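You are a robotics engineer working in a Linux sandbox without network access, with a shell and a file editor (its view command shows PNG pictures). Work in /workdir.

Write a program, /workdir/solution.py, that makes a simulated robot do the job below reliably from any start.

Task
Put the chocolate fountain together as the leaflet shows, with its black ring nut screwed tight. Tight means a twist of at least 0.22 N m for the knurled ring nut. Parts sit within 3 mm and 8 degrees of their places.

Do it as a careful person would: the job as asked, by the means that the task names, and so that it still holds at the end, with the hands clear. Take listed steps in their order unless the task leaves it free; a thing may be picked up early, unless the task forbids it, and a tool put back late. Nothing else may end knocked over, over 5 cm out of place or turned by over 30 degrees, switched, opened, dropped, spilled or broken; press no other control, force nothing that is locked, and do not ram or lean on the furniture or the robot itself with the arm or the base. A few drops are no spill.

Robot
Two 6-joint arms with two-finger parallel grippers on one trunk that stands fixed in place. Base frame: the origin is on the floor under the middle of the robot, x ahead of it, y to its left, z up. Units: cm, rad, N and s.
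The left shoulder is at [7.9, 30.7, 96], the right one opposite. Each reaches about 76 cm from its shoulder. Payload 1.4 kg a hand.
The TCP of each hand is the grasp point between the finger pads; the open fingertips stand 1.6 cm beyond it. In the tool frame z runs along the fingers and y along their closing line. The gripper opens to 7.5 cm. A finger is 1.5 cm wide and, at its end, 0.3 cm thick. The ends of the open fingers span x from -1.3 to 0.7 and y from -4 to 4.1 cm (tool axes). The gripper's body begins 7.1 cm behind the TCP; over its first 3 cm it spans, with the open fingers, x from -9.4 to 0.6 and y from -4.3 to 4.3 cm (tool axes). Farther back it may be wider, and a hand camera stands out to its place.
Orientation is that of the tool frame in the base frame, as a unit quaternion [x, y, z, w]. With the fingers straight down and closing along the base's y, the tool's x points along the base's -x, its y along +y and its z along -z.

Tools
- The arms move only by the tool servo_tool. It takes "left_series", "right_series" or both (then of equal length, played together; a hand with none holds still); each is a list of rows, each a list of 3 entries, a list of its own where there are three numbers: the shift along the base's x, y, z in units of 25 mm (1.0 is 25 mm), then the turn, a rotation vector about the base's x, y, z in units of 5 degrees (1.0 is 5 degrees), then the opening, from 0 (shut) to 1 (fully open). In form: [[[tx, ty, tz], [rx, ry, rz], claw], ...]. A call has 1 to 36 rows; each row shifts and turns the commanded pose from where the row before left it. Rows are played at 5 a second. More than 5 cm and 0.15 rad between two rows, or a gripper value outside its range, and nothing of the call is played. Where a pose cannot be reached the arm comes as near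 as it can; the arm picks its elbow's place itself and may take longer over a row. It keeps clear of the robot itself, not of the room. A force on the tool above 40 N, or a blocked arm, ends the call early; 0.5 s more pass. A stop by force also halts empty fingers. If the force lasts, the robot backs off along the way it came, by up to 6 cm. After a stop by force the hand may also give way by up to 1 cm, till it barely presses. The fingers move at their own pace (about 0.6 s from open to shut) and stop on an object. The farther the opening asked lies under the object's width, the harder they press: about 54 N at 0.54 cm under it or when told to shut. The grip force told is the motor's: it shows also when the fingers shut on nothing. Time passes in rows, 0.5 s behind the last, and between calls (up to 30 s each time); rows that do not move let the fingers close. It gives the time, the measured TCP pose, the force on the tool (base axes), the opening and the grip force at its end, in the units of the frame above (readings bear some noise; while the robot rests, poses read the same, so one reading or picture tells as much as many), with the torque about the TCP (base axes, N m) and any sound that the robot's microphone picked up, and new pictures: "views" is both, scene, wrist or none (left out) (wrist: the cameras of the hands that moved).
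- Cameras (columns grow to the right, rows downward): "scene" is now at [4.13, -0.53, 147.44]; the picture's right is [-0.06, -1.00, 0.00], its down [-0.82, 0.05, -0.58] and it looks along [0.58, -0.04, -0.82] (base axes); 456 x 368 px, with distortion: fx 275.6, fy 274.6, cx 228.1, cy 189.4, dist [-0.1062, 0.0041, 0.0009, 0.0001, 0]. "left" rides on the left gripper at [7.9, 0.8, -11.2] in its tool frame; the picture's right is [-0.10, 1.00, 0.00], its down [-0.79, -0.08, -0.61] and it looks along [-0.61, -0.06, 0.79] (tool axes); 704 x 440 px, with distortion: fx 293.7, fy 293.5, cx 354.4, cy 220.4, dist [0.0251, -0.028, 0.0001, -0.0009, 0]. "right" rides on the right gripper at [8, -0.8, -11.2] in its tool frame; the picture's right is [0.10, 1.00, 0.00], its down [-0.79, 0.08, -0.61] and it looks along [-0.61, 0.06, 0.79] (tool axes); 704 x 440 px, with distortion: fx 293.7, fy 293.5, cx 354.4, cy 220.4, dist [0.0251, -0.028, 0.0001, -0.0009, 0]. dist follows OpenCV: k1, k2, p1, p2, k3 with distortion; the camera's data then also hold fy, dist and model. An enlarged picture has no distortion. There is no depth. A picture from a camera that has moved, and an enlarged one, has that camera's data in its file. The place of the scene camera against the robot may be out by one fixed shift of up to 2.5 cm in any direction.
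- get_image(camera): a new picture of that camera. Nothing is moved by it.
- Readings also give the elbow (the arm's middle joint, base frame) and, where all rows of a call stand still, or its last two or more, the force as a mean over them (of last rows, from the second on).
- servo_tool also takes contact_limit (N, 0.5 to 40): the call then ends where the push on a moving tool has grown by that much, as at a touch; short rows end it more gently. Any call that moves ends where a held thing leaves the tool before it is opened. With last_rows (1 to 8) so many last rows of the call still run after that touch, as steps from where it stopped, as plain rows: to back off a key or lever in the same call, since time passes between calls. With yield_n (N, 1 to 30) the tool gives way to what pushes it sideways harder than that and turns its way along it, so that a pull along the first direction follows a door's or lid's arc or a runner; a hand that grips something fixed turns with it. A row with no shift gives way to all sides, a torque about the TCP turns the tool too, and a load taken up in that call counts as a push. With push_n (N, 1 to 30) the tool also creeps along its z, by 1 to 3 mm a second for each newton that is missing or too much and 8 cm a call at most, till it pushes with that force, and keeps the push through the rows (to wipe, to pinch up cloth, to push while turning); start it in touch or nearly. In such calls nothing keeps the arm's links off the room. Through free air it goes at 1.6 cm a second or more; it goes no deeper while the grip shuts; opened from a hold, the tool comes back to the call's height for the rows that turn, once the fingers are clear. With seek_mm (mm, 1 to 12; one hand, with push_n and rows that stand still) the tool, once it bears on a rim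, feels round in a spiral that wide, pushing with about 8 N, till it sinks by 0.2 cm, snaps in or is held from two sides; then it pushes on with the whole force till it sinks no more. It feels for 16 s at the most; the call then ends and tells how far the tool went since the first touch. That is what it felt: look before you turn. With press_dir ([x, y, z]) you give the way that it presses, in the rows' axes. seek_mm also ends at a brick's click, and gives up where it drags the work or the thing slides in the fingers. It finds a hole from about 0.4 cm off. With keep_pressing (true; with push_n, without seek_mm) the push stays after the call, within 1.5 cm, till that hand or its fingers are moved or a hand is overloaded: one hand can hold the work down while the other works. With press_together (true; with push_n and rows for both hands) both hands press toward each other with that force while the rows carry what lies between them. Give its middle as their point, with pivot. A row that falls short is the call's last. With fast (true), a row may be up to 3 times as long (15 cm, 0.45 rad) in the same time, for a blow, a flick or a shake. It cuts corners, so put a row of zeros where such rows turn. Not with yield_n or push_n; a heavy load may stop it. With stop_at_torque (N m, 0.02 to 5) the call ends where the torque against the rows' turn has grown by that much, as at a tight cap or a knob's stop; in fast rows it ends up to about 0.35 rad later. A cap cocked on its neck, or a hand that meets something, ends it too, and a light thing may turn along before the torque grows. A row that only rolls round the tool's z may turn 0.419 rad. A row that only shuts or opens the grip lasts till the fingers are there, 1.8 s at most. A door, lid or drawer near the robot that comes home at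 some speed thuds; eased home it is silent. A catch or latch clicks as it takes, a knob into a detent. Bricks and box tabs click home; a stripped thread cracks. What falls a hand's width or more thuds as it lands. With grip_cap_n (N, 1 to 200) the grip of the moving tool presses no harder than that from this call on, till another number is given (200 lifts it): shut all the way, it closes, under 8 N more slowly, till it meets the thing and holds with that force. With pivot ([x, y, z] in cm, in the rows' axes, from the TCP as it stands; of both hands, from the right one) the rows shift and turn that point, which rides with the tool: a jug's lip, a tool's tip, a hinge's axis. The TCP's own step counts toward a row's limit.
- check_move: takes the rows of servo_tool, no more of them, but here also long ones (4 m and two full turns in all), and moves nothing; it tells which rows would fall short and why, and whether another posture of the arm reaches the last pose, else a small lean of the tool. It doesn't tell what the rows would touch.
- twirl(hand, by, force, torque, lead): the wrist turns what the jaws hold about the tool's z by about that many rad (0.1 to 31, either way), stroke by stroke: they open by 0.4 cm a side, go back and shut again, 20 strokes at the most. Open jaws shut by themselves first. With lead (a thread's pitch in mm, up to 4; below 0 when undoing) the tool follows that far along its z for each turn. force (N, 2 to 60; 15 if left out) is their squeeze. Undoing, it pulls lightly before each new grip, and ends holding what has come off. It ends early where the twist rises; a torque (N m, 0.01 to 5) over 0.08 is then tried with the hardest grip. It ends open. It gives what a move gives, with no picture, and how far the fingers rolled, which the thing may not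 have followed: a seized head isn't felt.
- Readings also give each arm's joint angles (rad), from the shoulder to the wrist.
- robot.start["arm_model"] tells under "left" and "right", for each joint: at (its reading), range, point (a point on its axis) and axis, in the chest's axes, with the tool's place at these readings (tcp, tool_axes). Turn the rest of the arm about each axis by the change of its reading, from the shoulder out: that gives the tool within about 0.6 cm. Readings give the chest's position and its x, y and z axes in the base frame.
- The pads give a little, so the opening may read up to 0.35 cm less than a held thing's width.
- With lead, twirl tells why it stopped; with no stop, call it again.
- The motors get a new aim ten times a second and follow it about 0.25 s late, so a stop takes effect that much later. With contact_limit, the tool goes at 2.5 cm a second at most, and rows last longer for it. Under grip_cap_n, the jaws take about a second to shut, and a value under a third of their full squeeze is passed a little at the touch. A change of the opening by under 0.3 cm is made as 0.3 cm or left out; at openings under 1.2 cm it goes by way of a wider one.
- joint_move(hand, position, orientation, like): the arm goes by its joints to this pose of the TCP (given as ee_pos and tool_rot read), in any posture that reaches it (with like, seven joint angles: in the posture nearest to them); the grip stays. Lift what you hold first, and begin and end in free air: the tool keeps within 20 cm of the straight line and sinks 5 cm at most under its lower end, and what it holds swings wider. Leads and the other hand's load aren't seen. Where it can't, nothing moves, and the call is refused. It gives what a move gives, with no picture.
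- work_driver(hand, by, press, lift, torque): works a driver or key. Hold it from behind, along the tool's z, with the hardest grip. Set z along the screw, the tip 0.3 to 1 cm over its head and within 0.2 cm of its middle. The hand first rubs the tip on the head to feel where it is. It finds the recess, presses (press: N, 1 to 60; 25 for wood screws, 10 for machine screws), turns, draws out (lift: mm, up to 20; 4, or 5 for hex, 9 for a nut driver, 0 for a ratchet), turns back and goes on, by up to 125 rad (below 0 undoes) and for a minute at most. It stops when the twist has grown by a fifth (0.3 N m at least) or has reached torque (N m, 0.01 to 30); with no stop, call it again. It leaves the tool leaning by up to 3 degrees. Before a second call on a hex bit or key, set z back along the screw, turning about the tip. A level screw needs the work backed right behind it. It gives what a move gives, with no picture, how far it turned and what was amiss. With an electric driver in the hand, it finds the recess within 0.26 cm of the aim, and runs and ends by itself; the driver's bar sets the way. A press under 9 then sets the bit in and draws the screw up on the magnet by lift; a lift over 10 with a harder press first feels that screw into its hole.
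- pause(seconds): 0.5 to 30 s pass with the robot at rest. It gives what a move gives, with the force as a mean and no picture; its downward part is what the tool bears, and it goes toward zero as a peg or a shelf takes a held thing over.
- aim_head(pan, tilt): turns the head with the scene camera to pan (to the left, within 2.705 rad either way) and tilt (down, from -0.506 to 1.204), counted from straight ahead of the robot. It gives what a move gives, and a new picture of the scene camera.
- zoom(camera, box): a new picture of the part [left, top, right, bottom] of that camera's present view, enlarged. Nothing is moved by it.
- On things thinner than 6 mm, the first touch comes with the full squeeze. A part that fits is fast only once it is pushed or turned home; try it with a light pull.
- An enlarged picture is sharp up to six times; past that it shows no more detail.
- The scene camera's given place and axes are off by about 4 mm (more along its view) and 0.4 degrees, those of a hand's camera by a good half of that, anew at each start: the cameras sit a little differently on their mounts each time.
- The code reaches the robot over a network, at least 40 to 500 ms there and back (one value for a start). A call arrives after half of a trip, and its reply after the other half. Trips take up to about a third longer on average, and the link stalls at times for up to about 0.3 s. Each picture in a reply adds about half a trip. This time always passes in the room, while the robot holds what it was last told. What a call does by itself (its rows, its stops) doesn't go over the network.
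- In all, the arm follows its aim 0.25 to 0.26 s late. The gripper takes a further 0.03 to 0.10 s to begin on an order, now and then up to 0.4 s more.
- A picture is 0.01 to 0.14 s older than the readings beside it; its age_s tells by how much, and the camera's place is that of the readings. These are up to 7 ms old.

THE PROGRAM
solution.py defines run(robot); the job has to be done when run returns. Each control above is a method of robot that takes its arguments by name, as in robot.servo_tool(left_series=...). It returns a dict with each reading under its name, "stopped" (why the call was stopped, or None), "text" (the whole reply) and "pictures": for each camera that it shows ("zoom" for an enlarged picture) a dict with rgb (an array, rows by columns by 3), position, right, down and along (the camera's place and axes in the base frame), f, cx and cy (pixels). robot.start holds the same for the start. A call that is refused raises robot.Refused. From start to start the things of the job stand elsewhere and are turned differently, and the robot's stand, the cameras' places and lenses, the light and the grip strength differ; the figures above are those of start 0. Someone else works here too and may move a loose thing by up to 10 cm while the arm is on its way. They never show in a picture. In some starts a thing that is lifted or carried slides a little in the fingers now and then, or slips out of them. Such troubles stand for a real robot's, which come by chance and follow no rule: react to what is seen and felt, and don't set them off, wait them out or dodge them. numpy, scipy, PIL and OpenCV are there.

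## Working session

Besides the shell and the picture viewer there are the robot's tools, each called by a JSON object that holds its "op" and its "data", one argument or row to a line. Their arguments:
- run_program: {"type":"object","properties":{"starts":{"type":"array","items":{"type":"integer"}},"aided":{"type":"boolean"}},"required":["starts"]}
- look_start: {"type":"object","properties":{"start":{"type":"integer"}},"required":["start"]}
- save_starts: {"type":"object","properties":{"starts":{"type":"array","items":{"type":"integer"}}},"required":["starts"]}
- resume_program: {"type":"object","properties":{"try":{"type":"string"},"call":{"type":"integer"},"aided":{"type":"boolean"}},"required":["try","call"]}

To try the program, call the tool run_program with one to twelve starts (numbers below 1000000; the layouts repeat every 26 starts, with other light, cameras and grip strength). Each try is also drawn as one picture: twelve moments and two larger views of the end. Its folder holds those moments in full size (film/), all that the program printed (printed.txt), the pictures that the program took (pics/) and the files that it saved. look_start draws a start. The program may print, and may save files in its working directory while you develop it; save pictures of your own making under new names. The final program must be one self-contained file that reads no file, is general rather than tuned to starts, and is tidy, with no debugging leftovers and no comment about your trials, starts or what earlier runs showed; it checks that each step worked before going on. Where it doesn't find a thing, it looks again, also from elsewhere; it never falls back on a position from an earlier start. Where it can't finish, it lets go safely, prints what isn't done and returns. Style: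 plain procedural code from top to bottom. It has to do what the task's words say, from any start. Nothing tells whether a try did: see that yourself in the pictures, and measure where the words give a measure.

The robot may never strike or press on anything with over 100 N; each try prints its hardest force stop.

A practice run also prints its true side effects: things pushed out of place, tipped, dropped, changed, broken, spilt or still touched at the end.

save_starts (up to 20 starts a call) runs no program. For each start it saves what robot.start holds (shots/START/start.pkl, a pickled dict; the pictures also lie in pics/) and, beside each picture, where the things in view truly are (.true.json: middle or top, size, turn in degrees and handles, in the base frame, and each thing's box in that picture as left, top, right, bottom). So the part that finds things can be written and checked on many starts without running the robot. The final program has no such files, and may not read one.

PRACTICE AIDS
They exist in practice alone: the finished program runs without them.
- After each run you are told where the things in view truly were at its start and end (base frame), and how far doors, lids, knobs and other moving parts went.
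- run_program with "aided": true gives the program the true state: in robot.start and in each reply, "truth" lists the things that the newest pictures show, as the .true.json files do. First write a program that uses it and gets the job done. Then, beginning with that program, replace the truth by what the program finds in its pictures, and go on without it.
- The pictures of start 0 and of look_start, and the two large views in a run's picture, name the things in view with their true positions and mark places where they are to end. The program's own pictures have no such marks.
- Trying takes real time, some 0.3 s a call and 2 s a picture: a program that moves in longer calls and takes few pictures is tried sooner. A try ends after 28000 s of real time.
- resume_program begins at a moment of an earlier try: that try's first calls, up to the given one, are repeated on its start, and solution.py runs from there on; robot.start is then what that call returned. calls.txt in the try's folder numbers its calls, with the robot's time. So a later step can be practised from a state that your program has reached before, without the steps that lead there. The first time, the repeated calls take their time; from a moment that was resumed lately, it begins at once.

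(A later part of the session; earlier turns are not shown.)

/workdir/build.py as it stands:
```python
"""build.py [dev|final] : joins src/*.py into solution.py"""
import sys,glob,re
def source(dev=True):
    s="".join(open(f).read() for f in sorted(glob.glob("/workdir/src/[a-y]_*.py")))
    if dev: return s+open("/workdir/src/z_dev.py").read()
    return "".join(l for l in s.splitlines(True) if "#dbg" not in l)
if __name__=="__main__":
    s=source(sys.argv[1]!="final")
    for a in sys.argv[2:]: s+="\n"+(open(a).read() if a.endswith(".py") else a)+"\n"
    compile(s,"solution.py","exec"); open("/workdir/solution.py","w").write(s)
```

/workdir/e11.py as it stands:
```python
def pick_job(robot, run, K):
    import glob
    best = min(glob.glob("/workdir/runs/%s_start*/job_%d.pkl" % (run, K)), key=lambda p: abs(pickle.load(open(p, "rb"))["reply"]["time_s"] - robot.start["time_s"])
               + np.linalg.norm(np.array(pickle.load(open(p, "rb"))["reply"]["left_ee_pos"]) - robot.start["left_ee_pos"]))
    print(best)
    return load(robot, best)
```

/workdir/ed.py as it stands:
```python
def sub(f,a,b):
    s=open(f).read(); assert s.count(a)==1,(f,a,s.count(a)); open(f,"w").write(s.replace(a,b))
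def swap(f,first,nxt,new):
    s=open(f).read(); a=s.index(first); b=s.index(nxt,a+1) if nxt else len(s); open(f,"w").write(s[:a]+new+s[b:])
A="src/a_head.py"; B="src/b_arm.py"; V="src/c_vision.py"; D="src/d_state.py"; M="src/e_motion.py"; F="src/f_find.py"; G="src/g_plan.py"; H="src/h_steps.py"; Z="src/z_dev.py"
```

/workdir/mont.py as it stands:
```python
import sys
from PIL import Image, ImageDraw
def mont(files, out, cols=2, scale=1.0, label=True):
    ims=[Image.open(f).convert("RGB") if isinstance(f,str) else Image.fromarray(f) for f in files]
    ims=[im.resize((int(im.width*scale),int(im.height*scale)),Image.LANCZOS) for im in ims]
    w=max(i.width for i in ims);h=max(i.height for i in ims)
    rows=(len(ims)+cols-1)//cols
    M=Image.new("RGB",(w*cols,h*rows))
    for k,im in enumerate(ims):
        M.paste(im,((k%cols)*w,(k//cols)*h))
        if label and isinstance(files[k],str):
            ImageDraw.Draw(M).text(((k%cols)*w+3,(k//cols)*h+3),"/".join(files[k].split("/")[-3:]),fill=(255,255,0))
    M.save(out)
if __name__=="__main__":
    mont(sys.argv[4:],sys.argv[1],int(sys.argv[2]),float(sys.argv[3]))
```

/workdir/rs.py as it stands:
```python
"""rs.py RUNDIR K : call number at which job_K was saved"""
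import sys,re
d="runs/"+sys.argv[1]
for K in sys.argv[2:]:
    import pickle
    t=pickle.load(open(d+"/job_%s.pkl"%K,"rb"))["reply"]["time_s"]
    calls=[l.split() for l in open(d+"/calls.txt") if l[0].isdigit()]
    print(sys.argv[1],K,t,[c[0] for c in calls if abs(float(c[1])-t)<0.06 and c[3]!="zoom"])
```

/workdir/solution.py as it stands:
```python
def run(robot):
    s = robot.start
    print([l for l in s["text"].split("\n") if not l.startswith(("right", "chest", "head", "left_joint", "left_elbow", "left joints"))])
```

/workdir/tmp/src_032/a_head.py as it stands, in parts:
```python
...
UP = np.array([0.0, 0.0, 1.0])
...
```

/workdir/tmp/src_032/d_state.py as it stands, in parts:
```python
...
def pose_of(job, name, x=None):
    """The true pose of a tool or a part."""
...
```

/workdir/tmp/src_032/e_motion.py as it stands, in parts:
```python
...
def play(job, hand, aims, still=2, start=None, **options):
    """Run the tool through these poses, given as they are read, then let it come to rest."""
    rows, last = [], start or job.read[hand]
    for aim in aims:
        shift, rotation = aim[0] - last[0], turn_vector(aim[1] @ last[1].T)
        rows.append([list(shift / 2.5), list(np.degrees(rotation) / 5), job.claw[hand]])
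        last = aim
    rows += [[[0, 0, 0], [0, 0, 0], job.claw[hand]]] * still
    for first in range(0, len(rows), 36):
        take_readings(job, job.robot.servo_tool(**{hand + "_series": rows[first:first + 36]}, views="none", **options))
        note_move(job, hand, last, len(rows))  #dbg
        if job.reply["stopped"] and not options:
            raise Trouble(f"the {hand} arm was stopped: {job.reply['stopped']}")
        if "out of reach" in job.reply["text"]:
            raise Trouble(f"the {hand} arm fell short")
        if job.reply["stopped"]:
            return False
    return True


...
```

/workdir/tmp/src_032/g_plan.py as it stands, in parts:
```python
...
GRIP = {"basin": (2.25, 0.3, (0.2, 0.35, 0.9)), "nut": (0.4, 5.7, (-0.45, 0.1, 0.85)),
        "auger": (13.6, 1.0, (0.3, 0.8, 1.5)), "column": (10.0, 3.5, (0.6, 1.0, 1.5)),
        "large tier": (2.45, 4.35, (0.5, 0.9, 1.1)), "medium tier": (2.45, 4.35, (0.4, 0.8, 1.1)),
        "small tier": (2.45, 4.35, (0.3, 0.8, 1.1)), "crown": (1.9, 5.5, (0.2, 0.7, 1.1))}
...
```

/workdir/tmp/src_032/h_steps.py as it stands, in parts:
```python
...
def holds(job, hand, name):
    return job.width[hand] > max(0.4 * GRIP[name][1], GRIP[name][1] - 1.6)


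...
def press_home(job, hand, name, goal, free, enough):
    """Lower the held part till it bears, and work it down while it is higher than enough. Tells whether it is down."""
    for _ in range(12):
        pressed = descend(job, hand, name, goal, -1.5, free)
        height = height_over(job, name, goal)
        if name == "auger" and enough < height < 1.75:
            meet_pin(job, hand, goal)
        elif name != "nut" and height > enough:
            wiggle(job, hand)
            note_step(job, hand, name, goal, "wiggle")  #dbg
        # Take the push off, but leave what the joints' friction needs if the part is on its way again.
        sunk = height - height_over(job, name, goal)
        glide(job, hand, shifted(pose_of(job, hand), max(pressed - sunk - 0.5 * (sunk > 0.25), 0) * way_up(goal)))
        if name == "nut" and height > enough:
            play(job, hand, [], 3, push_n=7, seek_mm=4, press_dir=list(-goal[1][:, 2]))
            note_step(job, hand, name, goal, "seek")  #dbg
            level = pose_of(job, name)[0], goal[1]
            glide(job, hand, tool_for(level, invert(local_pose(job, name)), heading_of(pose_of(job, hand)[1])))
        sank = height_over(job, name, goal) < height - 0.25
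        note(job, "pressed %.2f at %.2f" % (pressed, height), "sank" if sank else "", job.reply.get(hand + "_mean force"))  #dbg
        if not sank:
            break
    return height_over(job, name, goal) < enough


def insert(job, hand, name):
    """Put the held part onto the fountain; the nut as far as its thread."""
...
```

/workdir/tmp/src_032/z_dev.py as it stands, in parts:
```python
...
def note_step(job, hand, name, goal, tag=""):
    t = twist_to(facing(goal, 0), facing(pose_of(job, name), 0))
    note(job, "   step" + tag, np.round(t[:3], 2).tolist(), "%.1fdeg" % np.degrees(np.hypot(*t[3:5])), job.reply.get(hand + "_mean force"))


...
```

{"op": "resume_program", "data": {
  "try": "033_start14",
  "call": 180
}}

```text
start 14: the program ran to its end; ended at 242 s after 0 calls; force stops 1, the hardest at 40 N; side effects: wj basin is still touched; picture: runs/037_start14/film.png
truly, at the start (base frame, cm): fountain base middle [46.9, 14.4, 78.3], turned -89.0 degrees; fountain basin middle [55.6, 53.9, 76.7], turned -113.0 degrees; fountain auger middle [53.8, -21.1, 82.8], turned -92.0 degrees; fountain column middle [66.4, -19.2, 83.1], turned -3.0 degrees; large fountain tier middle [61.1, -4.9, 77.1], turned 52.0 degrees; medium fountain tier middle [37.9, -2.0, 76.7], turned 155.0 degrees; small fountain tier middle [35.5, -20.9, 76.8], turned 92.0 degrees; fountain crown middle [35.2, 55.4, 76.2], turned -136.0 degrees; knurled ring nut middle [37.0, 35.9, 75.8], turned -51.0 degrees; green draining board middle [50.1, 43.4, 74.5], turned -86.0 degrees
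truly, at the end (base frame, cm): fountain base middle [46.9, 14.4, 78.3], turned -89.0 degrees; fountain basin middle [47.2, 14.4, 81.9], turned -175.0 degrees; fountain auger middle [53.8, -21.1, 82.8], turned -92.0 degrees; fountain column middle [66.4, -19.2, 83.1], turned -3.0 degrees; large fountain tier middle [61.1, -4.9, 77.1], turned 52.0 degrees; medium fountain tier middle [37.9, -2.0, 76.7], turned 155.0 degrees; small fountain tier middle [35.5, -20.9, 76.8], turned 92.0 degrees; fountain crown middle [35.2, 55.4, 76.2], turned -136.0 degrees; knurled ring nut middle [47.2, 14.4, 82.2], turned -80.0 degrees; green peg board middle [52.5, -13.6, 75.3], turned -92.0 degrees; green draining board middle [50.1, 43.4, 74.5], turned -86.0 degrees; leaflet middle [82.8, 26.2, 87.3], turned -86.0 degrees; small cake tier middle [44.1, 40.0, 46.9], turned -90.0 degrees
['time_s: 241.6', 'left_ee_pos: [47.1, 14.61, 82.22]', 'left_tool_rot: [0.182, 0.982, -0.016, 0.042]', 'left_contact_force: [-0.2, -0.1, 1.5]', 'left_mean force: [-2.57, 1.63, 7.46]', 'left_torque: [-0.06, 0.02, -0.01]', 'left_grip_width: 7.47', 'left_gripper_force: 0.1', 'stops so far: 1, the hardest at 40 N', 'stopped in row 1 (left hand): the force on the tool passed its limit at 40 N (the readings are from after the stop); the commanded pose is now the measured one']
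```

```bash
cd /workdir && grep -H "pressed" runs/02[79]_*/log.txt runs/03[12]_*/log.txt | awk '{v=$NF; gsub("]","",v); if (v+0>2.5) print}' | cut -c1-140; grep -H -B3 -A8 "stepseek" runs/02[0-9]_*/log.txt runs/03[12]_*/log.txt | cut -c1-120 | tail -42
```

```text
runs/031_start10/log.txt:  176 pressed 0.92 at 1.76 sank [-6.04, 2.21, 7.8]
runs/031_start10/log.txt:  180 pressed 1.14 at 0.54  [-3.58, 0.97, 7.46]
runs/029_start10/log.txt-  176 look 40 l: nut s0.72 n311 odd0.7 d0.17 0.1deg 
runs/029_start10/log.txt-           basin s0.68 n101 odd1.8 d0.12 0.0deg 
runs/029_start10/log.txt-           base s0.64 n221 odd1.4 d0.07 0.2deg 
--
runs/031_start10/log.txt-  154    step [0.01, -0.02, 1.79] 0.2deg [-0.15, 0.45, 3.07]
runs/031_start10/log.txt-  155    step [0.02, -0.0, 1.76] 0.2deg [0.08, -0.03, 5.18]
runs/031_start10/log.txt-  174    TEXT the left tool went since the first touch: [-0.01, 0.0, -0.04]
runs/031_start10/log.txt:  174    stepseek [-0.03, 0.05, 0.59] 1.2deg [-2.23, 0.65, 7.63]
runs/031_start10/log.txt-  176 pressed 0.92 at 1.76 sank [-6.04, 2.21, 7.8]
runs/031_start10/log.txt-  177    step [-0.04, 0.07, 0.57] 0.3deg [-5.89, 2.03, 10.39]
runs/031_start10/log.txt-  178    step [-0.04, 0.1, 0.56] 0.3deg [-4.14, 1.23, 11.54]
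runs/031_start10/log.txt-  179    step [-0.03, 0.09, 0.54] 0.3deg [-2.41, 0.89, 13.42]
runs/031_start10/log.txt-  180 pressed 1.14 at 0.54  [-3.58, 0.97, 7.46]
runs/031_start10/log.txt-  184 look 40 l: nut s0.70 n341 odd1.4 d0.34 0.2deg 
runs/031_start10/log.txt-           basin s0.67 n44 odd0.8 d0.05 0.1deg 
runs/031_start10/log.txt-           base s0.55 n209 odd1.6 d0.06 0.1deg 
--
runs/031_start37/log.txt-  156    move l 3 [-0.07  0.14 -0.98] [-0.3 -0.2 -0.2] [1.7, -0.3, 0.6] stopped in row 3 (left 
runs/031_start37/log.txt-  156    TEXT the left tool went since the first touch: [-0.08, 0.01, -0.99]
runs/031_start37/log.txt-  156    TEXT stopped in row 3 (left hand): it sank and bears again, or is held from two sides;
runs/031_start37/log.txt:  156    stepseek [-0.04, 0.1, 0.84] 0.3deg [-0.5, 0.55, 5.14]
runs/031_start37/log.txt-  157 pressed 0.77 at 1.77 sank [0.45, -0.29, 0.98]
runs/031_start37/log.txt-  159    step [-0.03, 0.07, 0.81] 0.3deg [1.28, -0.25, 3.66]
runs/031_start37/log.txt-  160    step [0.0, 0.15, 0.77] 0.3deg [-0.86, 0.28, 4.4]
runs/031_start37/log.txt-  161    step [0.01, 0.11, 0.74] 0.5deg [1.13, -0.36, 7.35]
runs/031_start37/log.txt-  162 pressed 1.11 at 0.74  [-0.44, 0.01, 0.52]
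runs/031_start37/log.txt-  165 look 43 l: nut s0.57 n316 odd1.0 d0.19 0.1deg 
runs/031_start37/log.txt-           basin s0.65 n167 odd1.4 d0.09 0.1deg 
runs/031_start37/log.txt-           base s0.60 n199 odd1.4 d0.08 0.1deg 
--
runs/031_start62/log.txt-  202    move l 3 [-0.06  0.14 -1.04] [0.4 0.5 0.2] [0.0, -0.1, -0.7] stopped in row 3 (left ha
runs/031_start62/log.txt-  202    TEXT the left tool went since the first touch: [-0.12, 0.0, -0.96]
runs/031_start62/log.txt-  202    TEXT stopped in row 3 (left hand): it sank and bears again, or is held from two sides;
runs/031_start62/log.txt:  202    stepseek [-0.01, 0.15, 0.77] 0.3deg [-2.25, 0.65, 7.49]
runs/031_start62/log.txt-  203 pressed 0.61 at 1.77 sank [0.23, 0.01, 0.21]
runs/031_start62/log.txt-  205    step [0.0, 0.15, 0.74] 0.2deg [0.04, -0.74, 3.08]
runs/031_start62/log.txt-  206    step [0.03, 0.19, 0.71] 0.2deg [-0.13, -1.12, 5.66]
runs/031_start62/log.txt-  207    step [0.03, 0.16, 0.68] 0.1deg [0.89, -1.01, 7.04]
runs/031_start62/log.txt-  208 pressed 1.11 at 0.68  [-0.35, -1.14, 0.5]
runs/031_start62/log.txt-  212 look 55 l: nut s0.57 n317 odd1.3 d0.23 0.0deg 
runs/031_start62/log.txt-           basin s0.67 n138 odd1.7 d0.12 0.0deg 
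runs/031_start62/log.txt-           base s0.55 n204 odd1.1 d0.08 0.1deg 
```

```bash
cd /workdir && python - <<'EOF'
exec(open("ed.py").read())
sub(H,'''            play(job, hand, [], 3, push_n=7, seek_mm=4, press_dir=list(-goal[1][:, 2]))
            note_step(job, hand, name, goal, "seek")  #dbg
            level = pose_of(job, name)[0], goal[1]
''','''            still_pushing = play(job, hand, [], 3, push_n=7, seek_mm=4, press_dir=list(-goal[1][:, 2]))
            note_step(job, hand, name, goal, "seek")  #dbg
            level = pose_of(job, name)[0] + 1.1 * still_pushing * UP, goal[1]
''')
sub(H,'''    return job.width[hand] > max(0.4 * GRIP[name][1], GRIP[name][1] - 1.6)''','''    return job.claw[hand] == 0 and job.width[hand] > max(0.4 * GRIP[name][1], GRIP[name][1] - 1.6)''')
sub(M,'''    """Run the tool through these poses, given as they are read, then let it come to rest."""''','''    """Run the tool through these poses, given as they are read, and let it rest. Tells whether nothing stopped it."""''')
EOF
python build.py dev; python rs.py 031_start10 9; python build.py dev e11.py 'def run(robot):
    job = pick_job(robot, "031", 9)
    persist(job, mount, "nut")'
```

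```text
031_start10 9 118.6 ['93']
```

{"op": "resume_program", "data": {
  "try": "031_start10",
  "call": 93,
  "aided": true
}}

```text
start 10: the program ran to its end; ended at 174 s after 44 calls; force stops 0; side effects: none; picture: runs/038_start10/film.png
truly, at the start (base frame, cm): fountain base middle [50.9, 17.5, 78.3], turned -14.0 degrees; fountain basin middle [55.0, 54.4, 76.7], turned -175.0 degrees; fountain auger middle [51.7, -18.2, 82.8], turned -90.0 degrees; fountain column middle [72.2, -20.7, 82.1], turned -91.0 degrees; large fountain tier middle [64.6, -2.4, 76.9], turned 47.0 degrees; medium fountain tier middle [38.9, -6.2, 77.1], turned -91.0 degrees; small fountain tier middle [35.5, -19.1, 77.1], turned 93.0 degrees; fountain crown middle [40.4, 43.6, 76.6], turned -144.0 degrees; knurled ring nut middle [57.2, 37.5, 75.8], turned 82.0 degrees; green peg board middle [50.2, -10.7, 75.3], turned -90.0 degrees; green draining board middle [51.2, 47.0, 74.5], turned -85.0 degrees
truly, at the end (base frame, cm): fountain base middle [50.9, 17.5, 78.3], turned -14.0 degrees; fountain basin middle [51.0, 17.7, 81.9], turned 143.0 degrees; fountain auger middle [51.7, -18.2, 82.8], turned -90.0 degrees; fountain column middle [72.2, -20.7, 82.1], turned -91.0 degrees; large fountain tier middle [64.6, -2.4, 76.9], turned 47.0 degrees; medium fountain tier middle [38.9, -6.2, 77.1], turned -91.0 degrees; small fountain tier middle [35.5, -19.1, 77.1], turned 93.0 degrees; fountain crown middle [40.4, 43.6, 76.6], turned -144.0 degrees; knurled ring nut middle [50.9, 17.7, 82.2], turned 59.0 degrees
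/workdir/runs/031_start10/job_9.pkl
```

```bash
cd /workdir && python build.py dev e11.py 'def run(robot):
    job = pick_job(robot, "031", 9)
    old = press_home
    def forced(job, hand, name, goal, free, enough):
        old(job, hand, name, goal, free, 0.3)
        return old(job, hand, name, goal, free, enough)
    globals()["press_home"] = forced
    persist(job, mount, "nut")'
```

```text
(no output)
```

{"op": "resume_program", "data": {
  "try": "031_start10",
  "call": 93,
  "aided": true
}}

```text
start 10: the program ran to its end; ended at 197 s after 50 calls; force stops 0; side effects: none; picture: runs/039_start10/film.png
truly, at the start (base frame, cm): fountain base middle [50.9, 17.5, 78.3], turned -14.0 degrees; fountain basin middle [55.0, 54.4, 76.7], turned -175.0 degrees; fountain auger middle [51.7, -18.2, 82.8], turned -90.0 degrees; fountain column middle [72.2, -20.7, 82.1], turned -91.0 degrees; large fountain tier middle [64.6, -2.4, 76.9], turned 47.0 degrees; medium fountain tier middle [38.9, -6.2, 77.1], turned -91.0 degrees; small fountain tier middle [35.5, -19.1, 77.1], turned 93.0 degrees; fountain crown middle [40.4, 43.6, 76.6], turned -144.0 degrees; knurled ring nut middle [57.2, 37.5, 75.8], turned 82.0 degrees; green peg board middle [50.2, -10.7, 75.3], turned -90.0 degrees; green draining board middle [51.2, 47.0, 74.5], turned -85.0 degrees
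truly, at the end (base frame, cm): fountain base middle [50.9, 17.5, 78.3], turned -14.0 degrees; fountain basin middle [51.0, 17.7, 81.9], turned 143.0 degrees; fountain auger middle [51.7, -18.2, 82.8], turned -90.0 degrees; fountain column middle [72.2, -20.7, 82.1], turned -91.0 degrees; large fountain tier middle [64.6, -2.4, 76.9], turned 47.0 degrees; medium fountain tier middle [38.9, -6.2, 77.1], turned -91.0 degrees; small fountain tier middle [35.5, -19.1, 77.1], turned 93.0 degrees; fountain crown middle [40.4, 43.6, 76.6], turned -144.0 degrees; knurled ring nut middle [50.9, 17.7, 82.2], turned 49.0 degrees
/workdir/runs/031_start10/job_9.pkl
```

```bash
cd /workdir && tail -32 runs/039_start10/log.txt | cut -c1-120
```

```text
  146 look 16 l: nut s0.58 n243 odd0.3 d0.01 0.0deg 
           basin s0.67 n314 odd1.6 d0.07 0.1deg 
           base s0.55 n99 odd0.8 d0.01 0.1deg 
  146 off [ 0.1  -0.07  3.03]
  148    step [0.01, -0.02, 2.65] 0.0deg [1.09, -0.17, 0.74]
  149    step [0.03, -0.01, 2.24] 0.0deg [0.8, -0.21, 0.69]
  150    step [-0.0, 0.01, 1.93] 0.0deg [0.55, 0.11, 0.68]
  151    step [0.02, 0.01, 1.81] 0.2deg [0.16, 0.36, 3.04]
  153    step [0.01, 0.02, 1.78] 0.2deg [-0.43, 0.42, 4.26]
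  158    move l 3 [-0.04  0.14 -0.98] [-0.2 -0.1 -0.1] [0.5, -0.1, 1.8] stopped in row 3 (left hand): it sank and bears 
  158    TEXT the left tool went since the first touch: [-0.05, 0.05, -1.01]
  158    TEXT stopped in row 3 (left hand): it sank and bears again, or is held from two sides; the commanded pose is no
  158    stepseek [-0.03, 0.19, 0.85] 0.3deg [-0.28, 0.28, 5.4]
  159 pressed 0.74 at 1.78 sank [0.05, 0.05, 0.55]
  160    step [-0.02, 0.2, 0.81] 0.3deg [-1.27, 0.38, 2.51]
  161    step [-0.02, 0.18, 0.78] 0.3deg [1.1, -0.27, 5.36]
  162    step [-0.0, 0.27, 0.7] 0.4deg [0.21, 0.25, 6.84]
  181    TEXT the left tool went since the first touch: [-0.01, 0.01, -0.05]
  181    stepseek [0.01, 0.12, 0.58] 1.9deg [-2.55, 0.63, 7.95]
  182 pressed 1.06 at 0.70  [-4.26, 1.23, 3.58]
  183    step [-0.06, 0.11, 0.68] 0.1deg [-3.76, 1.27, 5.28]
  185    step [-0.05, 0.11, 0.65] 0.1deg [-3.36, 0.66, 7.34]
  186    step [-0.03, 0.13, 0.61] 0.1deg [-1.26, 0.59, 9.16]
  187 pressed 1.11 at 0.61  [-1.95, 0.06, 3.97]
  190 look 17 l: nut s0.73 n324 odd1.7 d0.38 0.0deg 
           basin s0.68 n70 odd2.0 d0.12 0.1deg 
           base s0.63 n231 odd1.0 d0.07 0.1deg 
  190 travel left height 92 short -1.0 ends 2.2 6.0
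  197 look 18 s: base s0.60 n179 odd2.4 d0.16 0.1deg 
           basin s0.82 n468 odd0.6 d0.02 0.1deg 
           nut s0.49 n160 odd2.1 d0.12 0.8deg 
  197 SEATED nut [-0.02  0.    0.78] 0.2 deg
```

```bash
cd /workdir && sed -i 's/+ 1.1 \* still_pushing/+ 1.5 * still_pushing/' src/h_steps.py && python build.py final && awk 'length>120' solution.py; grep -n still_pushing solution.py
```

```text
1382:            still_pushing = play(job, hand, [], 3, push_n=7, seek_mm=4, press_dir=list(-goal[1][:, 2]))
1383:            level = pose_of(job, name)[0] + 1.5 * still_pushing * UP, goal[1]
```

{"op": "run_program", "data": {
  "starts": [18,19,20,21,22,23,24,25]
}}

```text
start 18: the program ran to its end; ended at 997 s after 633 calls; force stops 0; side effects: none; picture: runs/040_start18/film.png
truly, at the start (base frame, cm): fountain base middle [39.4, 4.0, 78.3], turned 79.0 degrees; fountain basin middle [52.9, 27.1, 76.7], turned -91.0 degrees; fountain auger middle [50.2, -34.0, 82.8], turned -85.0 degrees; fountain column middle [62.0, -31.3, 83.1], turned 139.0 degrees; large fountain tier middle [54.8, -15.5, 77.1], turned -160.0 degrees; medium fountain tier middle [33.6, -15.0, 76.7], turned 170.0 degrees; small fountain tier middle [37.0, -32.0, 77.1], turned -73.0 degrees; fountain crown middle [33.9, 28.3, 76.6], turned -140.0 degrees; knurled ring nut middle [37.8, 41.8, 75.4], turned 179.0 degrees; green draining board middle [48.1, 27.2, 74.5], turned -91.0 degrees; green peg board middle [48.1, -26.7, 75.3], turned -85.0 degrees
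truly, at the end (base frame, cm): fountain base middle [39.2, 4.2, 78.3], turned 76.0 degrees; fountain basin middle [39.0, 4.2, 81.9], turned -131.0 degrees; fountain auger middle [38.9, 4.2, 88.0], turned 16.0 degrees; fountain column middle [38.9, 4.2, 88.3], turned -177.0 degrees; large fountain tier middle [39.0, 4.3, 86.5], turned -131.0 degrees; medium fountain tier middle [39.0, 4.3, 89.7], turned 132.0 degrees; small fountain tier middle [39.0, 4.3, 92.9], turned -67.0 degrees; fountain crown middle [39.0, 4.2, 96.6], turned -129.0 degrees; knurled ring nut middle [38.9, 4.3, 81.4], turned 105.0 degrees
The fountain is together and its nut is tight.

start 19: the program ran to its end; ended at 1111 s after 650 calls; force stops 0; side effects: none; picture: runs/040_start19/film.png
truly, at the start (base frame, cm): fountain base middle [36.4, 5.4, 78.3], turned -147.0 degrees; fountain basin middle [43.3, 46.2, 76.7], turned 8.0 degrees; fountain auger middle [40.4, -31.0, 82.8], turned -90.0 degrees; fountain column middle [53.1, -30.7, 83.1], turned -7.0 degrees; large fountain tier middle [48.1, -16.7, 77.1], turned -49.0 degrees; medium fountain tier middle [26.9, -21.9, 77.1], turned -4.0 degrees; small fountain tier middle [29.0, -35.4, 77.1], turned -134.0 degrees; fountain crown middle [27.5, 43.5, 76.6], turned 63.0 degrees; knurled ring nut middle [26.2, 33.5, 75.6], turned 95.0 degrees; green peg board middle [38.8, -23.5, 75.3], turned -90.0 degrees; green draining board middle [41.7, 37.3, 74.5], turned -83.0 degrees
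truly, at the end (base frame, cm): fountain base middle [36.4, 5.4, 78.3], turned -148.0 degrees; fountain basin middle [36.5, 5.1, 81.9], turned -56.0 degrees; fountain auger middle [36.6, 5.1, 88.0], turned -31.0 degrees; fountain column middle [36.6, 5.1, 88.3], turned 44.0 degrees; large fountain tier middle [36.5, 5.2, 86.5], turned -17.0 degrees; medium fountain tier middle [36.6, 5.1, 89.7], turned 36.0 degrees; small fountain tier middle [36.6, 5.2, 92.9], turned -5.0 degrees; fountain crown middle [36.6, 5.1, 96.6], turned -65.0 degrees; knurled ring nut middle [36.6, 5.1, 81.4], turned 150.0 degrees; green draining board middle [41.7, 37.3, 74.5], turned -83.0 degrees
The fountain is together and its nut is tight.

start 20: the program ran to its end; ended at 982 s after 659 calls; force stops 0; side effects: none; picture: runs/040_start20/film.png
truly, at the start (base frame, cm): fountain base middle [42.5, 10.4, 78.3], turned -158.0 degrees; fountain basin middle [53.9, 45.8, 76.7], turned 76.0 degrees; fountain auger middle [52.6, -25.0, 82.8], turned -90.0 degrees; fountain column middle [71.1, -5.1, 82.1], turned -82.0 degrees; large fountain tier middle [58.6, -12.5, 77.1], turned -90.0 degrees; medium fountain tier middle [35.6, -8.6, 76.8], turned -125.0 degrees; small fountain tier middle [44.0, -27.3, 77.1], turned 120.0 degrees; fountain crown middle [38.6, 50.8, 76.3], turned -82.0 degrees; knurled ring nut middle [37.0, 26.0, 75.6], turned 142.0 degrees; green draining board middle [50.6, 37.4, 74.5], turned -89.0 degrees; green peg board middle [51.1, -17.5, 75.3], turned -90.0 degrees
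truly, at the end (base frame, cm): fountain base middle [42.5, 10.3, 78.3], turned -159.0 degrees; fountain basin middle [42.6, 10.0, 81.9], turned -17.0 degrees; fountain auger middle [42.6, 10.0, 88.0], turned -39.0 degrees; fountain column middle [42.6, 10.0, 88.3], turned -32.0 degrees; large fountain tier middle [42.6, 10.0, 86.5], turned -60.0 degrees; medium fountain tier middle [42.7, 10.0, 89.7], turned -158.0 degrees; small fountain tier middle [42.7, 10.0, 92.9], turned 149.0 degrees; fountain crown middle [42.6, 10.0, 96.6], turned -158.0 degrees; knurled ring nut middle [42.6, 10.0, 81.4], turned -151.0 degrees
small tier: the right camera does not find the small tier
The fountain is together and its nut is tight.

start 21: the program ran to its end; ended at 1089 s after 726 calls; force stops 0; side effects: none; picture: runs/040_start21/film.png
truly, at the start (base frame, cm): fountain base middle [47.0, 22.6, 78.3], turned 90.0 degrees; fountain basin middle [50.7, 49.8, 76.7], turned -95.0 degrees; fountain auger middle [48.5, -15.9, 82.8], turned -88.0 degrees; fountain column middle [61.0, -11.9, 83.1], turned 66.0 degrees; large fountain tier middle [61.7, 0.9, 76.8], turned 83.0 degrees; medium fountain tier middle [30.7, -1.3, 77.0], turned -23.0 degrees; small fountain tier middle [30.6, -14.8, 76.9], turned -15.0 degrees; fountain crown middle [37.5, 60.9, 76.6], turned -51.0 degrees; knurled ring nut middle [30.5, 52.2, 75.7], turned -40.0 degrees; green draining board middle [45.9, 50.2, 74.5], turned -95.0 degrees; green peg board middle [46.8, -8.4, 75.3], turned -88.0 degrees
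truly, at the end (base frame, cm): fountain base middle [46.8, 22.4, 78.3], turned 86.0 degrees; fountain basin middle [46.5, 22.5, 81.9], turned -124.0 degrees; fountain auger middle [46.5, 22.4, 88.0], turned -94.0 degrees; fountain column middle [46.5, 22.4, 88.3], turned 86.0 degrees; large fountain tier middle [46.6, 22.4, 86.5], turned 86.0 degrees; medium fountain tier middle [46.6, 22.4, 89.7], turned 53.0 degrees; small fountain tier middle [46.6, 22.5, 92.9], turned 70.0 degrees; fountain crown middle [46.6, 22.5, 96.6], turned -108.0 degrees; knurled ring nut middle [46.5, 22.4, 81.4], turned -155.0 degrees; green draining board middle [45.9, 50.2, 74.5], turned -95.0 degrees
large tier: the fingers missed the large tier
large tier: the fingers missed the large tier
The fountain is together and its nut is tight.

start 22: the program ran to its end; ended at 1094 s after 687 calls; force stops 0; side effects: none; picture: runs/040_start22/film.png
truly, at the start (base frame, cm): fountain base middle [47.7, 14.7, 78.3], turned -85.0 degrees; fountain basin middle [58.1, 45.6, 76.7], turned -172.0 degrees; fountain auger middle [55.0, -22.3, 82.8], turned -95.0 degrees; fountain column middle [62.3, -19.7, 83.1], turned 162.0 degrees; large fountain tier middle [65.4, -7.3, 77.1], turned 121.0 degrees; medium fountain tier middle [44.3, -11.1, 77.1], turned 33.0 degrees; small fountain tier middle [42.5, -24.3, 77.1], turned -3.0 degrees; fountain crown middle [41.2, 32.5, 76.6], turned 24.0 degrees; knurled ring nut middle [52.2, 31.0, 75.8], turned 92.0 degrees; green draining board middle [53.0, 43.5, 74.5], turned -82.0 degrees
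truly, at the end (base frame, cm): fountain base middle [47.7, 14.9, 78.3], turned -88.0 degrees; fountain basin middle [48.0, 14.9, 81.9], turned 151.0 degrees; fountain auger middle [48.0, 14.9, 88.0], turned -28.0 degrees; fountain column middle [48.0, 14.9, 88.3], turned -158.0 degrees; large fountain tier middle [48.1, 14.9, 86.5], turned 138.0 degrees; medium fountain tier middle [48.1, 14.9, 89.7], turned 60.0 degrees; small fountain tier middle [48.1, 14.9, 92.9], turned 34.0 degrees; fountain crown middle [48.0, 14.9, 96.6], turned 12.0 degrees; knurled ring nut middle [48.0, 14.9, 81.4], turned 18.0 degrees
basin: the left camera does not find the basin
The fountain is together and its nut is tight.

start 23: the program ran to its end; ended at 940 s after 630 calls; force stops 0; side effects: none; picture: runs/040_start23/film.png
truly, at the start (base frame, cm): fountain base middle [53.1, 8.2, 78.3], turned 81.0 degrees; fountain basin middle [57.8, 43.4, 76.7], turned 2.0 degrees; fountain auger middle [47.6, -30.0, 82.8], turned -90.0 degrees; fountain column middle [66.9, -28.9, 82.1], turned -58.0 degrees; large fountain tier middle [57.8, -11.3, 76.8], turned 48.0 degrees; medium fountain tier middle [31.2, -8.3, 76.7], turned -62.0 degrees; small fountain tier middle [30.4, -29.4, 77.0], turned -74.0 degrees; fountain crown middle [34.3, 40.2, 76.3], turned -159.0 degrees; knurled ring nut middle [40.7, 22.4, 75.8], turned 39.0 degrees; green draining board middle [50.8, 33.3, 74.5], turned -87.0 degrees; green peg board middle [46.1, -22.5, 75.3], turned -90.0 degrees
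truly, at the end (base frame, cm): fountain base middle [53.4, 8.4, 78.3], turned 78.0 degrees; fountain basin middle [53.2, 8.4, 81.9], turned -37.0 degrees; fountain auger middle [53.1, 8.5, 88.0], turned -43.0 degrees; fountain column middle [53.1, 8.5, 88.3], turned -17.0 degrees; large fountain tier middle [53.2, 8.5, 86.5], turned 47.0 degrees; medium fountain tier middle [53.1, 8.5, 89.7], turned -15.0 degrees; small fountain tier middle [53.2, 8.5, 92.9], turned -8.0 degrees; fountain crown middle [53.1, 8.5, 96.6], turned 74.0 degrees; knurled ring nut middle [53.1, 8.5, 81.4], turned 27.0 degrees
The fountain is together and its nut is tight.

start 24: the program ran to its end; ended at 932 s after 614 calls; force stops 0; side effects: none; picture: runs/040_start24/film.png
truly, at the start (base frame, cm): fountain base middle [51.4, 15.1, 78.3], turned 50.0 degrees; fountain basin middle [56.4, 52.7, 76.7], turned 73.0 degrees; fountain auger middle [50.4, -19.8, 82.8], turned -88.0 degrees; fountain column middle [62.4, -19.1, 83.1], turned 165.0 degrees; large fountain tier middle [56.0, -7.1, 77.1], turned -88.0 degrees; medium fountain tier middle [33.8, -4.0, 76.9], turned 154.0 degrees; small fountain tier middle [39.3, -22.7, 77.1], turned -84.0 degrees; fountain crown middle [33.4, 56.7, 76.1], turned -48.0 degrees; knurled ring nut middle [40.4, 32.1, 75.4], turned 59.0 degrees; green peg board middle [48.6, -12.3, 75.3], turned -88.0 degrees; green draining board middle [51.8, 47.6, 74.5], turned -79.0 degrees
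truly, at the end (base frame, cm): fountain base middle [51.4, 15.0, 78.3], turned 49.0 degrees; fountain basin middle [51.1, 15.2, 81.9], turned 25.0 degrees; fountain auger middle [51.2, 15.2, 88.0], turned -15.0 degrees; fountain column middle [51.2, 15.3, 88.3], turned -176.0 degrees; large fountain tier middle [51.2, 15.2, 86.5], turned -70.0 degrees; medium fountain tier middle [51.2, 15.2, 89.7], turned -129.0 degrees; small fountain tier middle [51.2, 15.3, 92.9], turned -45.0 degrees; fountain crown middle [51.2, 15.2, 96.6], turned -143.0 degrees; knurled ring nut middle [51.2, 15.2, 81.4], turned 41.0 degrees
The fountain is together and its nut is tight.

start 25: the program ran to its end; ended at 902 s after 604 calls; force stops 0; side effects: none; picture: runs/040_start25/film.png
truly, at the start (base frame, cm): fountain base middle [32.8, 10.2, 78.3], turned 147.0 degrees; fountain basin middle [44.0, 49.7, 76.7], turned 107.0 degrees; fountain auger middle [42.6, -25.0, 82.8], turned -90.0 degrees; fountain column middle [66.8, -15.8, 82.1], turned 179.0 degrees; large fountain tier middle [48.6, -12.5, 77.1], turned -90.0 degrees; medium fountain tier middle [30.3, -11.4, 77.1], turned -22.0 degrees; small fountain tier middle [28.4, -25.8, 77.1], turned -141.0 degrees; fountain crown middle [27.9, 49.6, 76.3], turned -139.0 degrees; knurled ring nut middle [45.3, 33.6, 75.8], turned -67.0 degrees; green peg board middle [41.1, -17.5, 75.3], turned -90.0 degrees; green draining board middle [41.6, 38.1, 74.5], turned -80.0 degrees
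truly, at the end (base frame, cm): fountain base middle [32.7, 10.2, 78.3], turned 146.0 degrees; fountain basin middle [32.6, 9.8, 81.9], turned 60.0 degrees; fountain auger middle [32.6, 9.9, 88.0], turned -34.0 degrees; fountain column middle [32.6, 10.0, 88.3], turned -139.0 degrees; large fountain tier middle [32.5, 9.9, 86.5], turned -59.0 degrees; medium fountain tier middle [32.6, 9.9, 89.7], turned -39.0 degrees; small fountain tier middle [32.5, 9.9, 92.9], turned -119.0 degrees; fountain crown middle [32.6, 9.9, 96.6], turned 110.0 degrees; knurled ring nut middle [32.6, 9.9, 81.4], turned -114.0 degrees; green draining board middle [41.6, 38.1, 74.5], turned -80.0 degrees
The fountain is together and its nut is tight.
```

```bash
cd /workdir && cmp solution.py runs/040_start21/solution.py && echo same; ls runs/040_start21/film; awk '$2>640 && $2<900 {printf "%s:%s:%s ", $1,$2,substr($4,1,2)}' runs/040_start21/calls.txt | cut -c1-3000
```

```text
same
00_0s.png
01_60s.png
02_86s.png
03_124s.png
04_185s.png
05_261s.png
06_334s.png
07_466s.png
08_646s.png
09_845s.png
10_937s.png
11_1089s.png
415:640.7:se 416:641.9:se 417:643.1:se 418:644.3:se 419:645.5:se 420:646.8:se 421:647.9:se 422:649.2:se 423:650.4:se 424:651.6:se 425:652.8:se 426:654.0:se 427:655.2:se 428:656.4:se 429:657.6:se 430:658.8:se 431:660.0:se 432:661.2:se 433:662.5:se 434:663.6:se 435:664.9:se 436:666.1:se 437:667.3:se 438:668.5:se 439:669.7:se 440:670.9:se 441:672.5:se 442:674.3:se 443:674.4:zo 444:680.2:se 445:680.3:zo 446:681.0:zo 447:681.5:zo 448:681.8:zo 449:682.1:zo 450:682.3:zo 451:690.7:se 452:691.7:se 453:691.8:zo 454:694.5:se 455:694.6:zo 456:695.2:zo 457:697.3:se 458:698.5:se 459:699.7:se 460:701.5:se 461:703.3:se 462:705.1:se 463:713.0:se 464:714.6:se 465:714.7:zo 466:715.3:zo 467:715.6:zo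 468:715.9:zo 469:716.2:zo 470:716.4:zo 471:716.5:zo 472:716.7:zo 473:716.8:zo 474:716.9:zo 475:717.1:zo 476:717.2:zo 477:717.4:zo 478:717.5:zo 479:717.6:zo 480:717.8:zo 481:717.9:zo 482:718.0:zo 483:718.2:zo 484:718.3:zo 485:718.5:zo 486:739.7:zo 487:743.7:se 488:743.8:zo 489:748.4:se 490:748.5:zo 491:757.1:se 492:758.5:se 493:758.6:zo 494:761.3:se 495:761.4:zo 496:761.8:zo 497:763.6:se 498:765.8:se 499:767.6:se 500:769.4:se 501:777.3:se 502:778.7:se 503:778.8:zo 504:779.3:zo 505:779.6:zo 506:779.8:zo 507:780.1:zo 508:780.3:zo 509:780.4:zo 510:780.5:zo 511:780.7:zo 512:780.9:zo 513:781.0:zo 514:781.2:zo 515:781.3:zo 516:781.5:zo 517:781.6:zo 518:781.8:zo 519:781.9:zo 520:782.2:zo 521:782.3:zo 522:782.6:zo 523:782.7:zo 524:802.5:zo 525:806.5:se 526:806.6:zo 527:811.1:se 528:811.2:zo 529:819.7:se 530:820.9:se 531:821.0:zo 532:823.8:se 533:825.0:se 534:825.1:zo 535:827.1:se 536:828.3:se 537:829.5:se 538:831.1:se 539:832.7:se 540:832.8:zo 541:838.1:se 542:838.2:zo 543:838.7:zo 544:839.2:zo 545:841.3:se 546:842.5:se 547:843.7:se 548:844.9:se 549:846.1:se 550:847.3:se 551:847.4:zo 552:847.9:zo 553:849.6:se 554:850.8:se 555:852.0:se 556:853.2:se 557:854.4:se 558:855.6:se 559:856.8:se 560:858.0:se 561:859.2:se 562:860.4:se 563:861.6:se 564:862.8:se 565:864.0:se 566:865.2:se 567:866.4:se 568:867.6:se 569:868.8:se 570:870.0:se 571:871.2:se 572:872.4:se 573:873.6:se 574:874.9:se 575:876.0:se 576:877.2:se 577:878.6:se 578:879.8:se 579:881.4:se 580:883.2:se 581:883.3:zo 582:889.8:se 583:889.9:zo 584:890.4:zo 585:891.0:zo 586:891.3:zo 587:891.5:zo 588:899.3:se 589:899.4:zo 
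```

View /workdir/runs/040_start21/film.png

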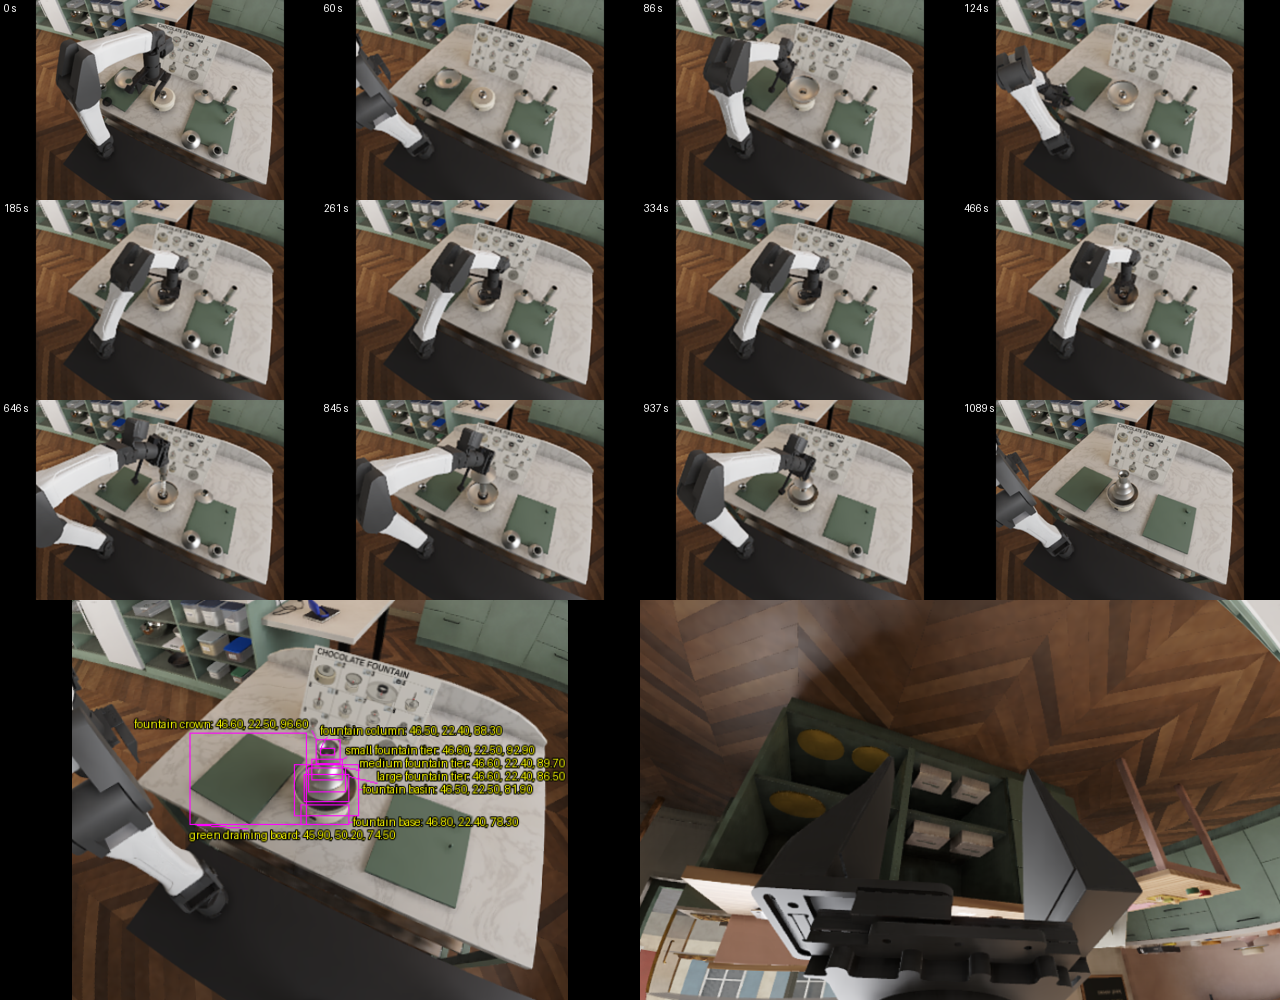

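```bash
cd /workdir/runs/040_start21/pics && python - <<'EOF'
import glob,json,sys
sys.path.insert(0,"/workdir")
from mont import mont
fs=sorted(glob.glob("*_zoom.png"),key=lambda f:int(f.split("_")[0]))
calls=[l.split() for l in open("../calls.txt")]
zo=[int(c[0]) for c in calls if c[3]=="zoom"]
print(len(fs),len(zo))
m=dict(zip(zo,fs))
sel=[m[k] for k in (450,453,455,456,486,493,495,496,524,531,534,540)]
print(sel)
mont(sel,"/workdir/tmp/m.png",4,0.66)
EOF
```

```text
266 266
['495_zoom.png', '498_zoom.png', '500_zoom.png', '501_zoom.png', '532_zoom.png', '540_zoom.png', '542_zoom.png', '543_zoom.png', '571_zoom.png', '579_zoom.png', '582_zoom.png', '588_zoom.png']
```

View /workdir/tmp/m.png

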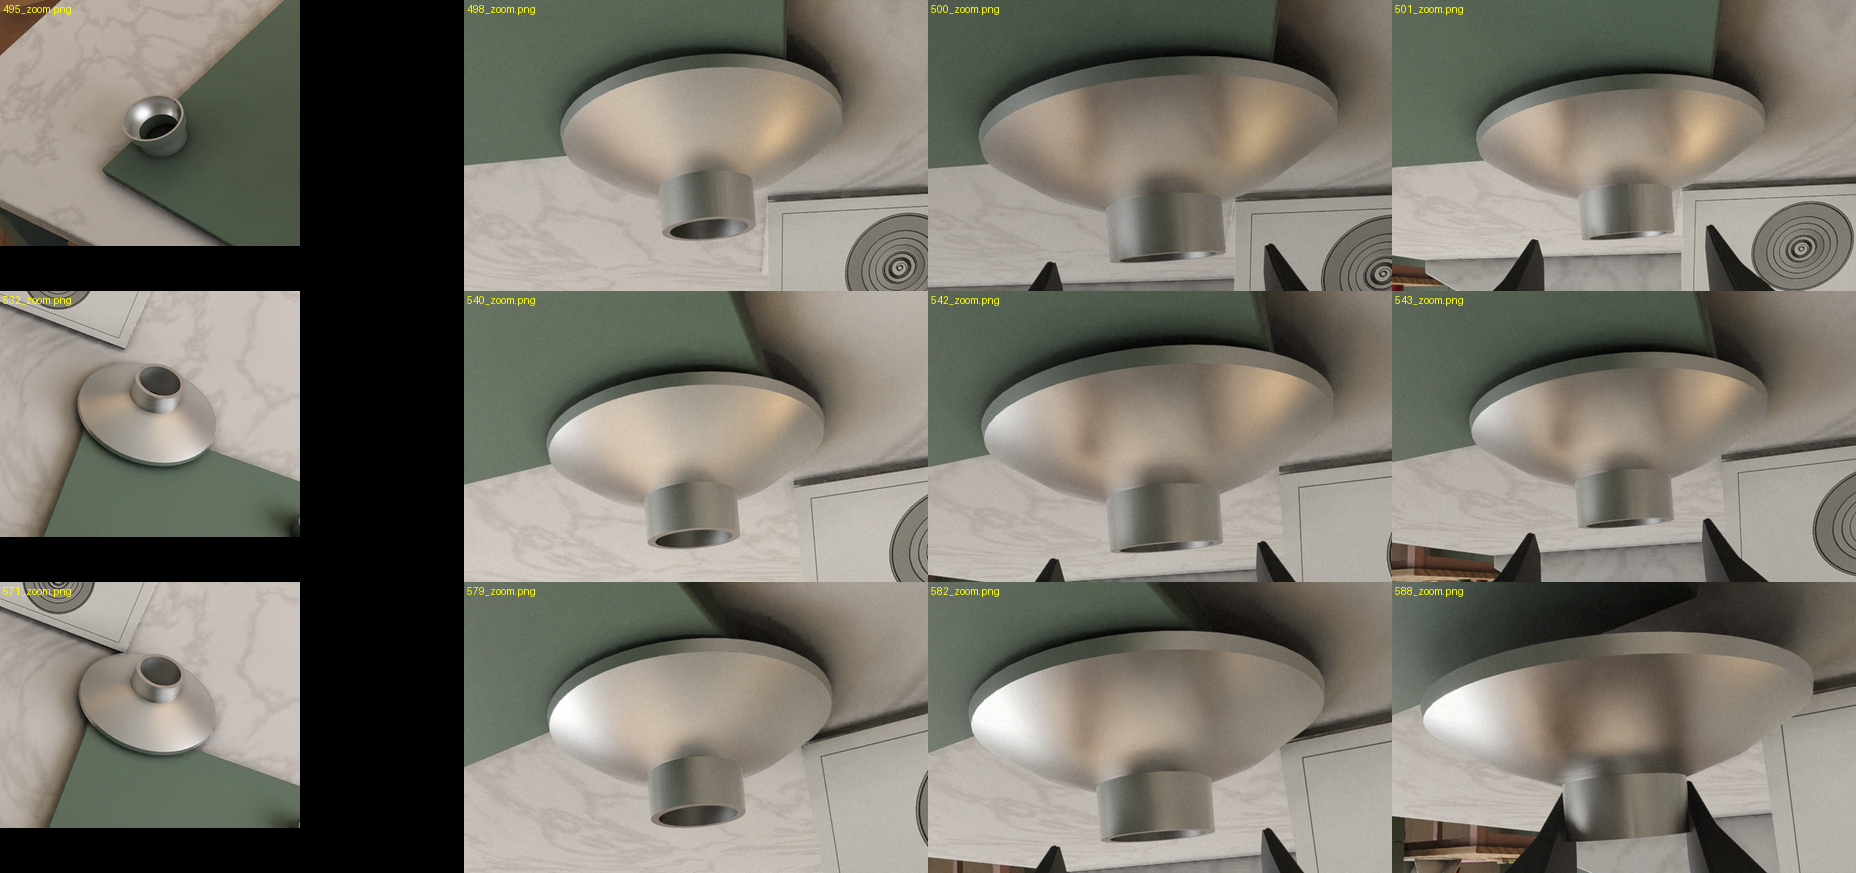

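```bash
cd /workdir && cp solution.py tmp/final_040.py && rm -rf tmp/src_040 && cp -r src tmp/src_040 && python build.py dev && echo ok
```

```text
ok
```

{"op": "run_program", "data": {
  "starts": [21],
  "aided": true
}}

```text
start 21: the program ran to its end; ended at 1183 s after 767 calls; force stops 0; side effects: none; picture: runs/041_start21/film.png
truly, at the start (base frame, cm): fountain base middle [47.0, 22.6, 78.3], turned 90.0 degrees; fountain basin middle [50.7, 49.8, 76.7], turned -95.0 degrees; fountain auger middle [48.5, -15.9, 82.8], turned -88.0 degrees; fountain column middle [61.0, -11.9, 83.1], turned 66.0 degrees; large fountain tier middle [61.7, 0.9, 76.8], turned 83.0 degrees; medium fountain tier middle [30.7, -1.3, 77.0], turned -23.0 degrees; small fountain tier middle [30.6, -14.8, 76.9], turned -15.0 degrees; fountain crown middle [37.5, 60.9, 76.6], turned -51.0 degrees; knurled ring nut middle [30.5, 52.2, 75.7], turned -40.0 degrees; green draining board middle [45.9, 50.2, 74.5], turned -95.0 degrees; green peg board middle [46.8, -8.4, 75.3], turned -88.0 degrees
truly, at the end (base frame, cm): fountain base middle [46.8, 22.4, 78.3], turned 85.0 degrees; fountain basin middle [46.6, 22.5, 81.9], turned -126.0 degrees; fountain auger middle [46.5, 22.5, 88.0], turned -36.0 degrees; fountain column middle [46.5, 22.5, 88.3], turned 67.0 degrees; large fountain tier middle [46.5, 22.5, 86.5], turned 90.0 degrees; medium fountain tier middle [46.6, 22.5, 89.7], turned 53.0 degrees; small fountain tier middle [46.6, 22.5, 92.9], turned 70.0 degrees; fountain crown middle [46.5, 22.4, 96.6], turned -93.0 degrees; knurled ring nut middle [46.5, 22.5, 81.4], turned -171.0 degrees; green draining board middle [45.9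, 50.2, 74.5], turned -95.0 degrees
large tier: the fingers missed the large tier
  663 TROUBLE 
large tier: the fingers missed the large tier
  733 TROUBLE 
large tier: the fingers missed the large tier
  802 TROUBLE 
crown: the left camera does not find the crown
 1088 TROUBLE 
 1181 FINAL basin -0.00 nut -0.00 auger 0.02 colum 0.04 large -0.06 mediu -0.08 small -0.07 crown -0.04
The fountain is together and its nut is tight.
sim 1181 s, looks 221
```

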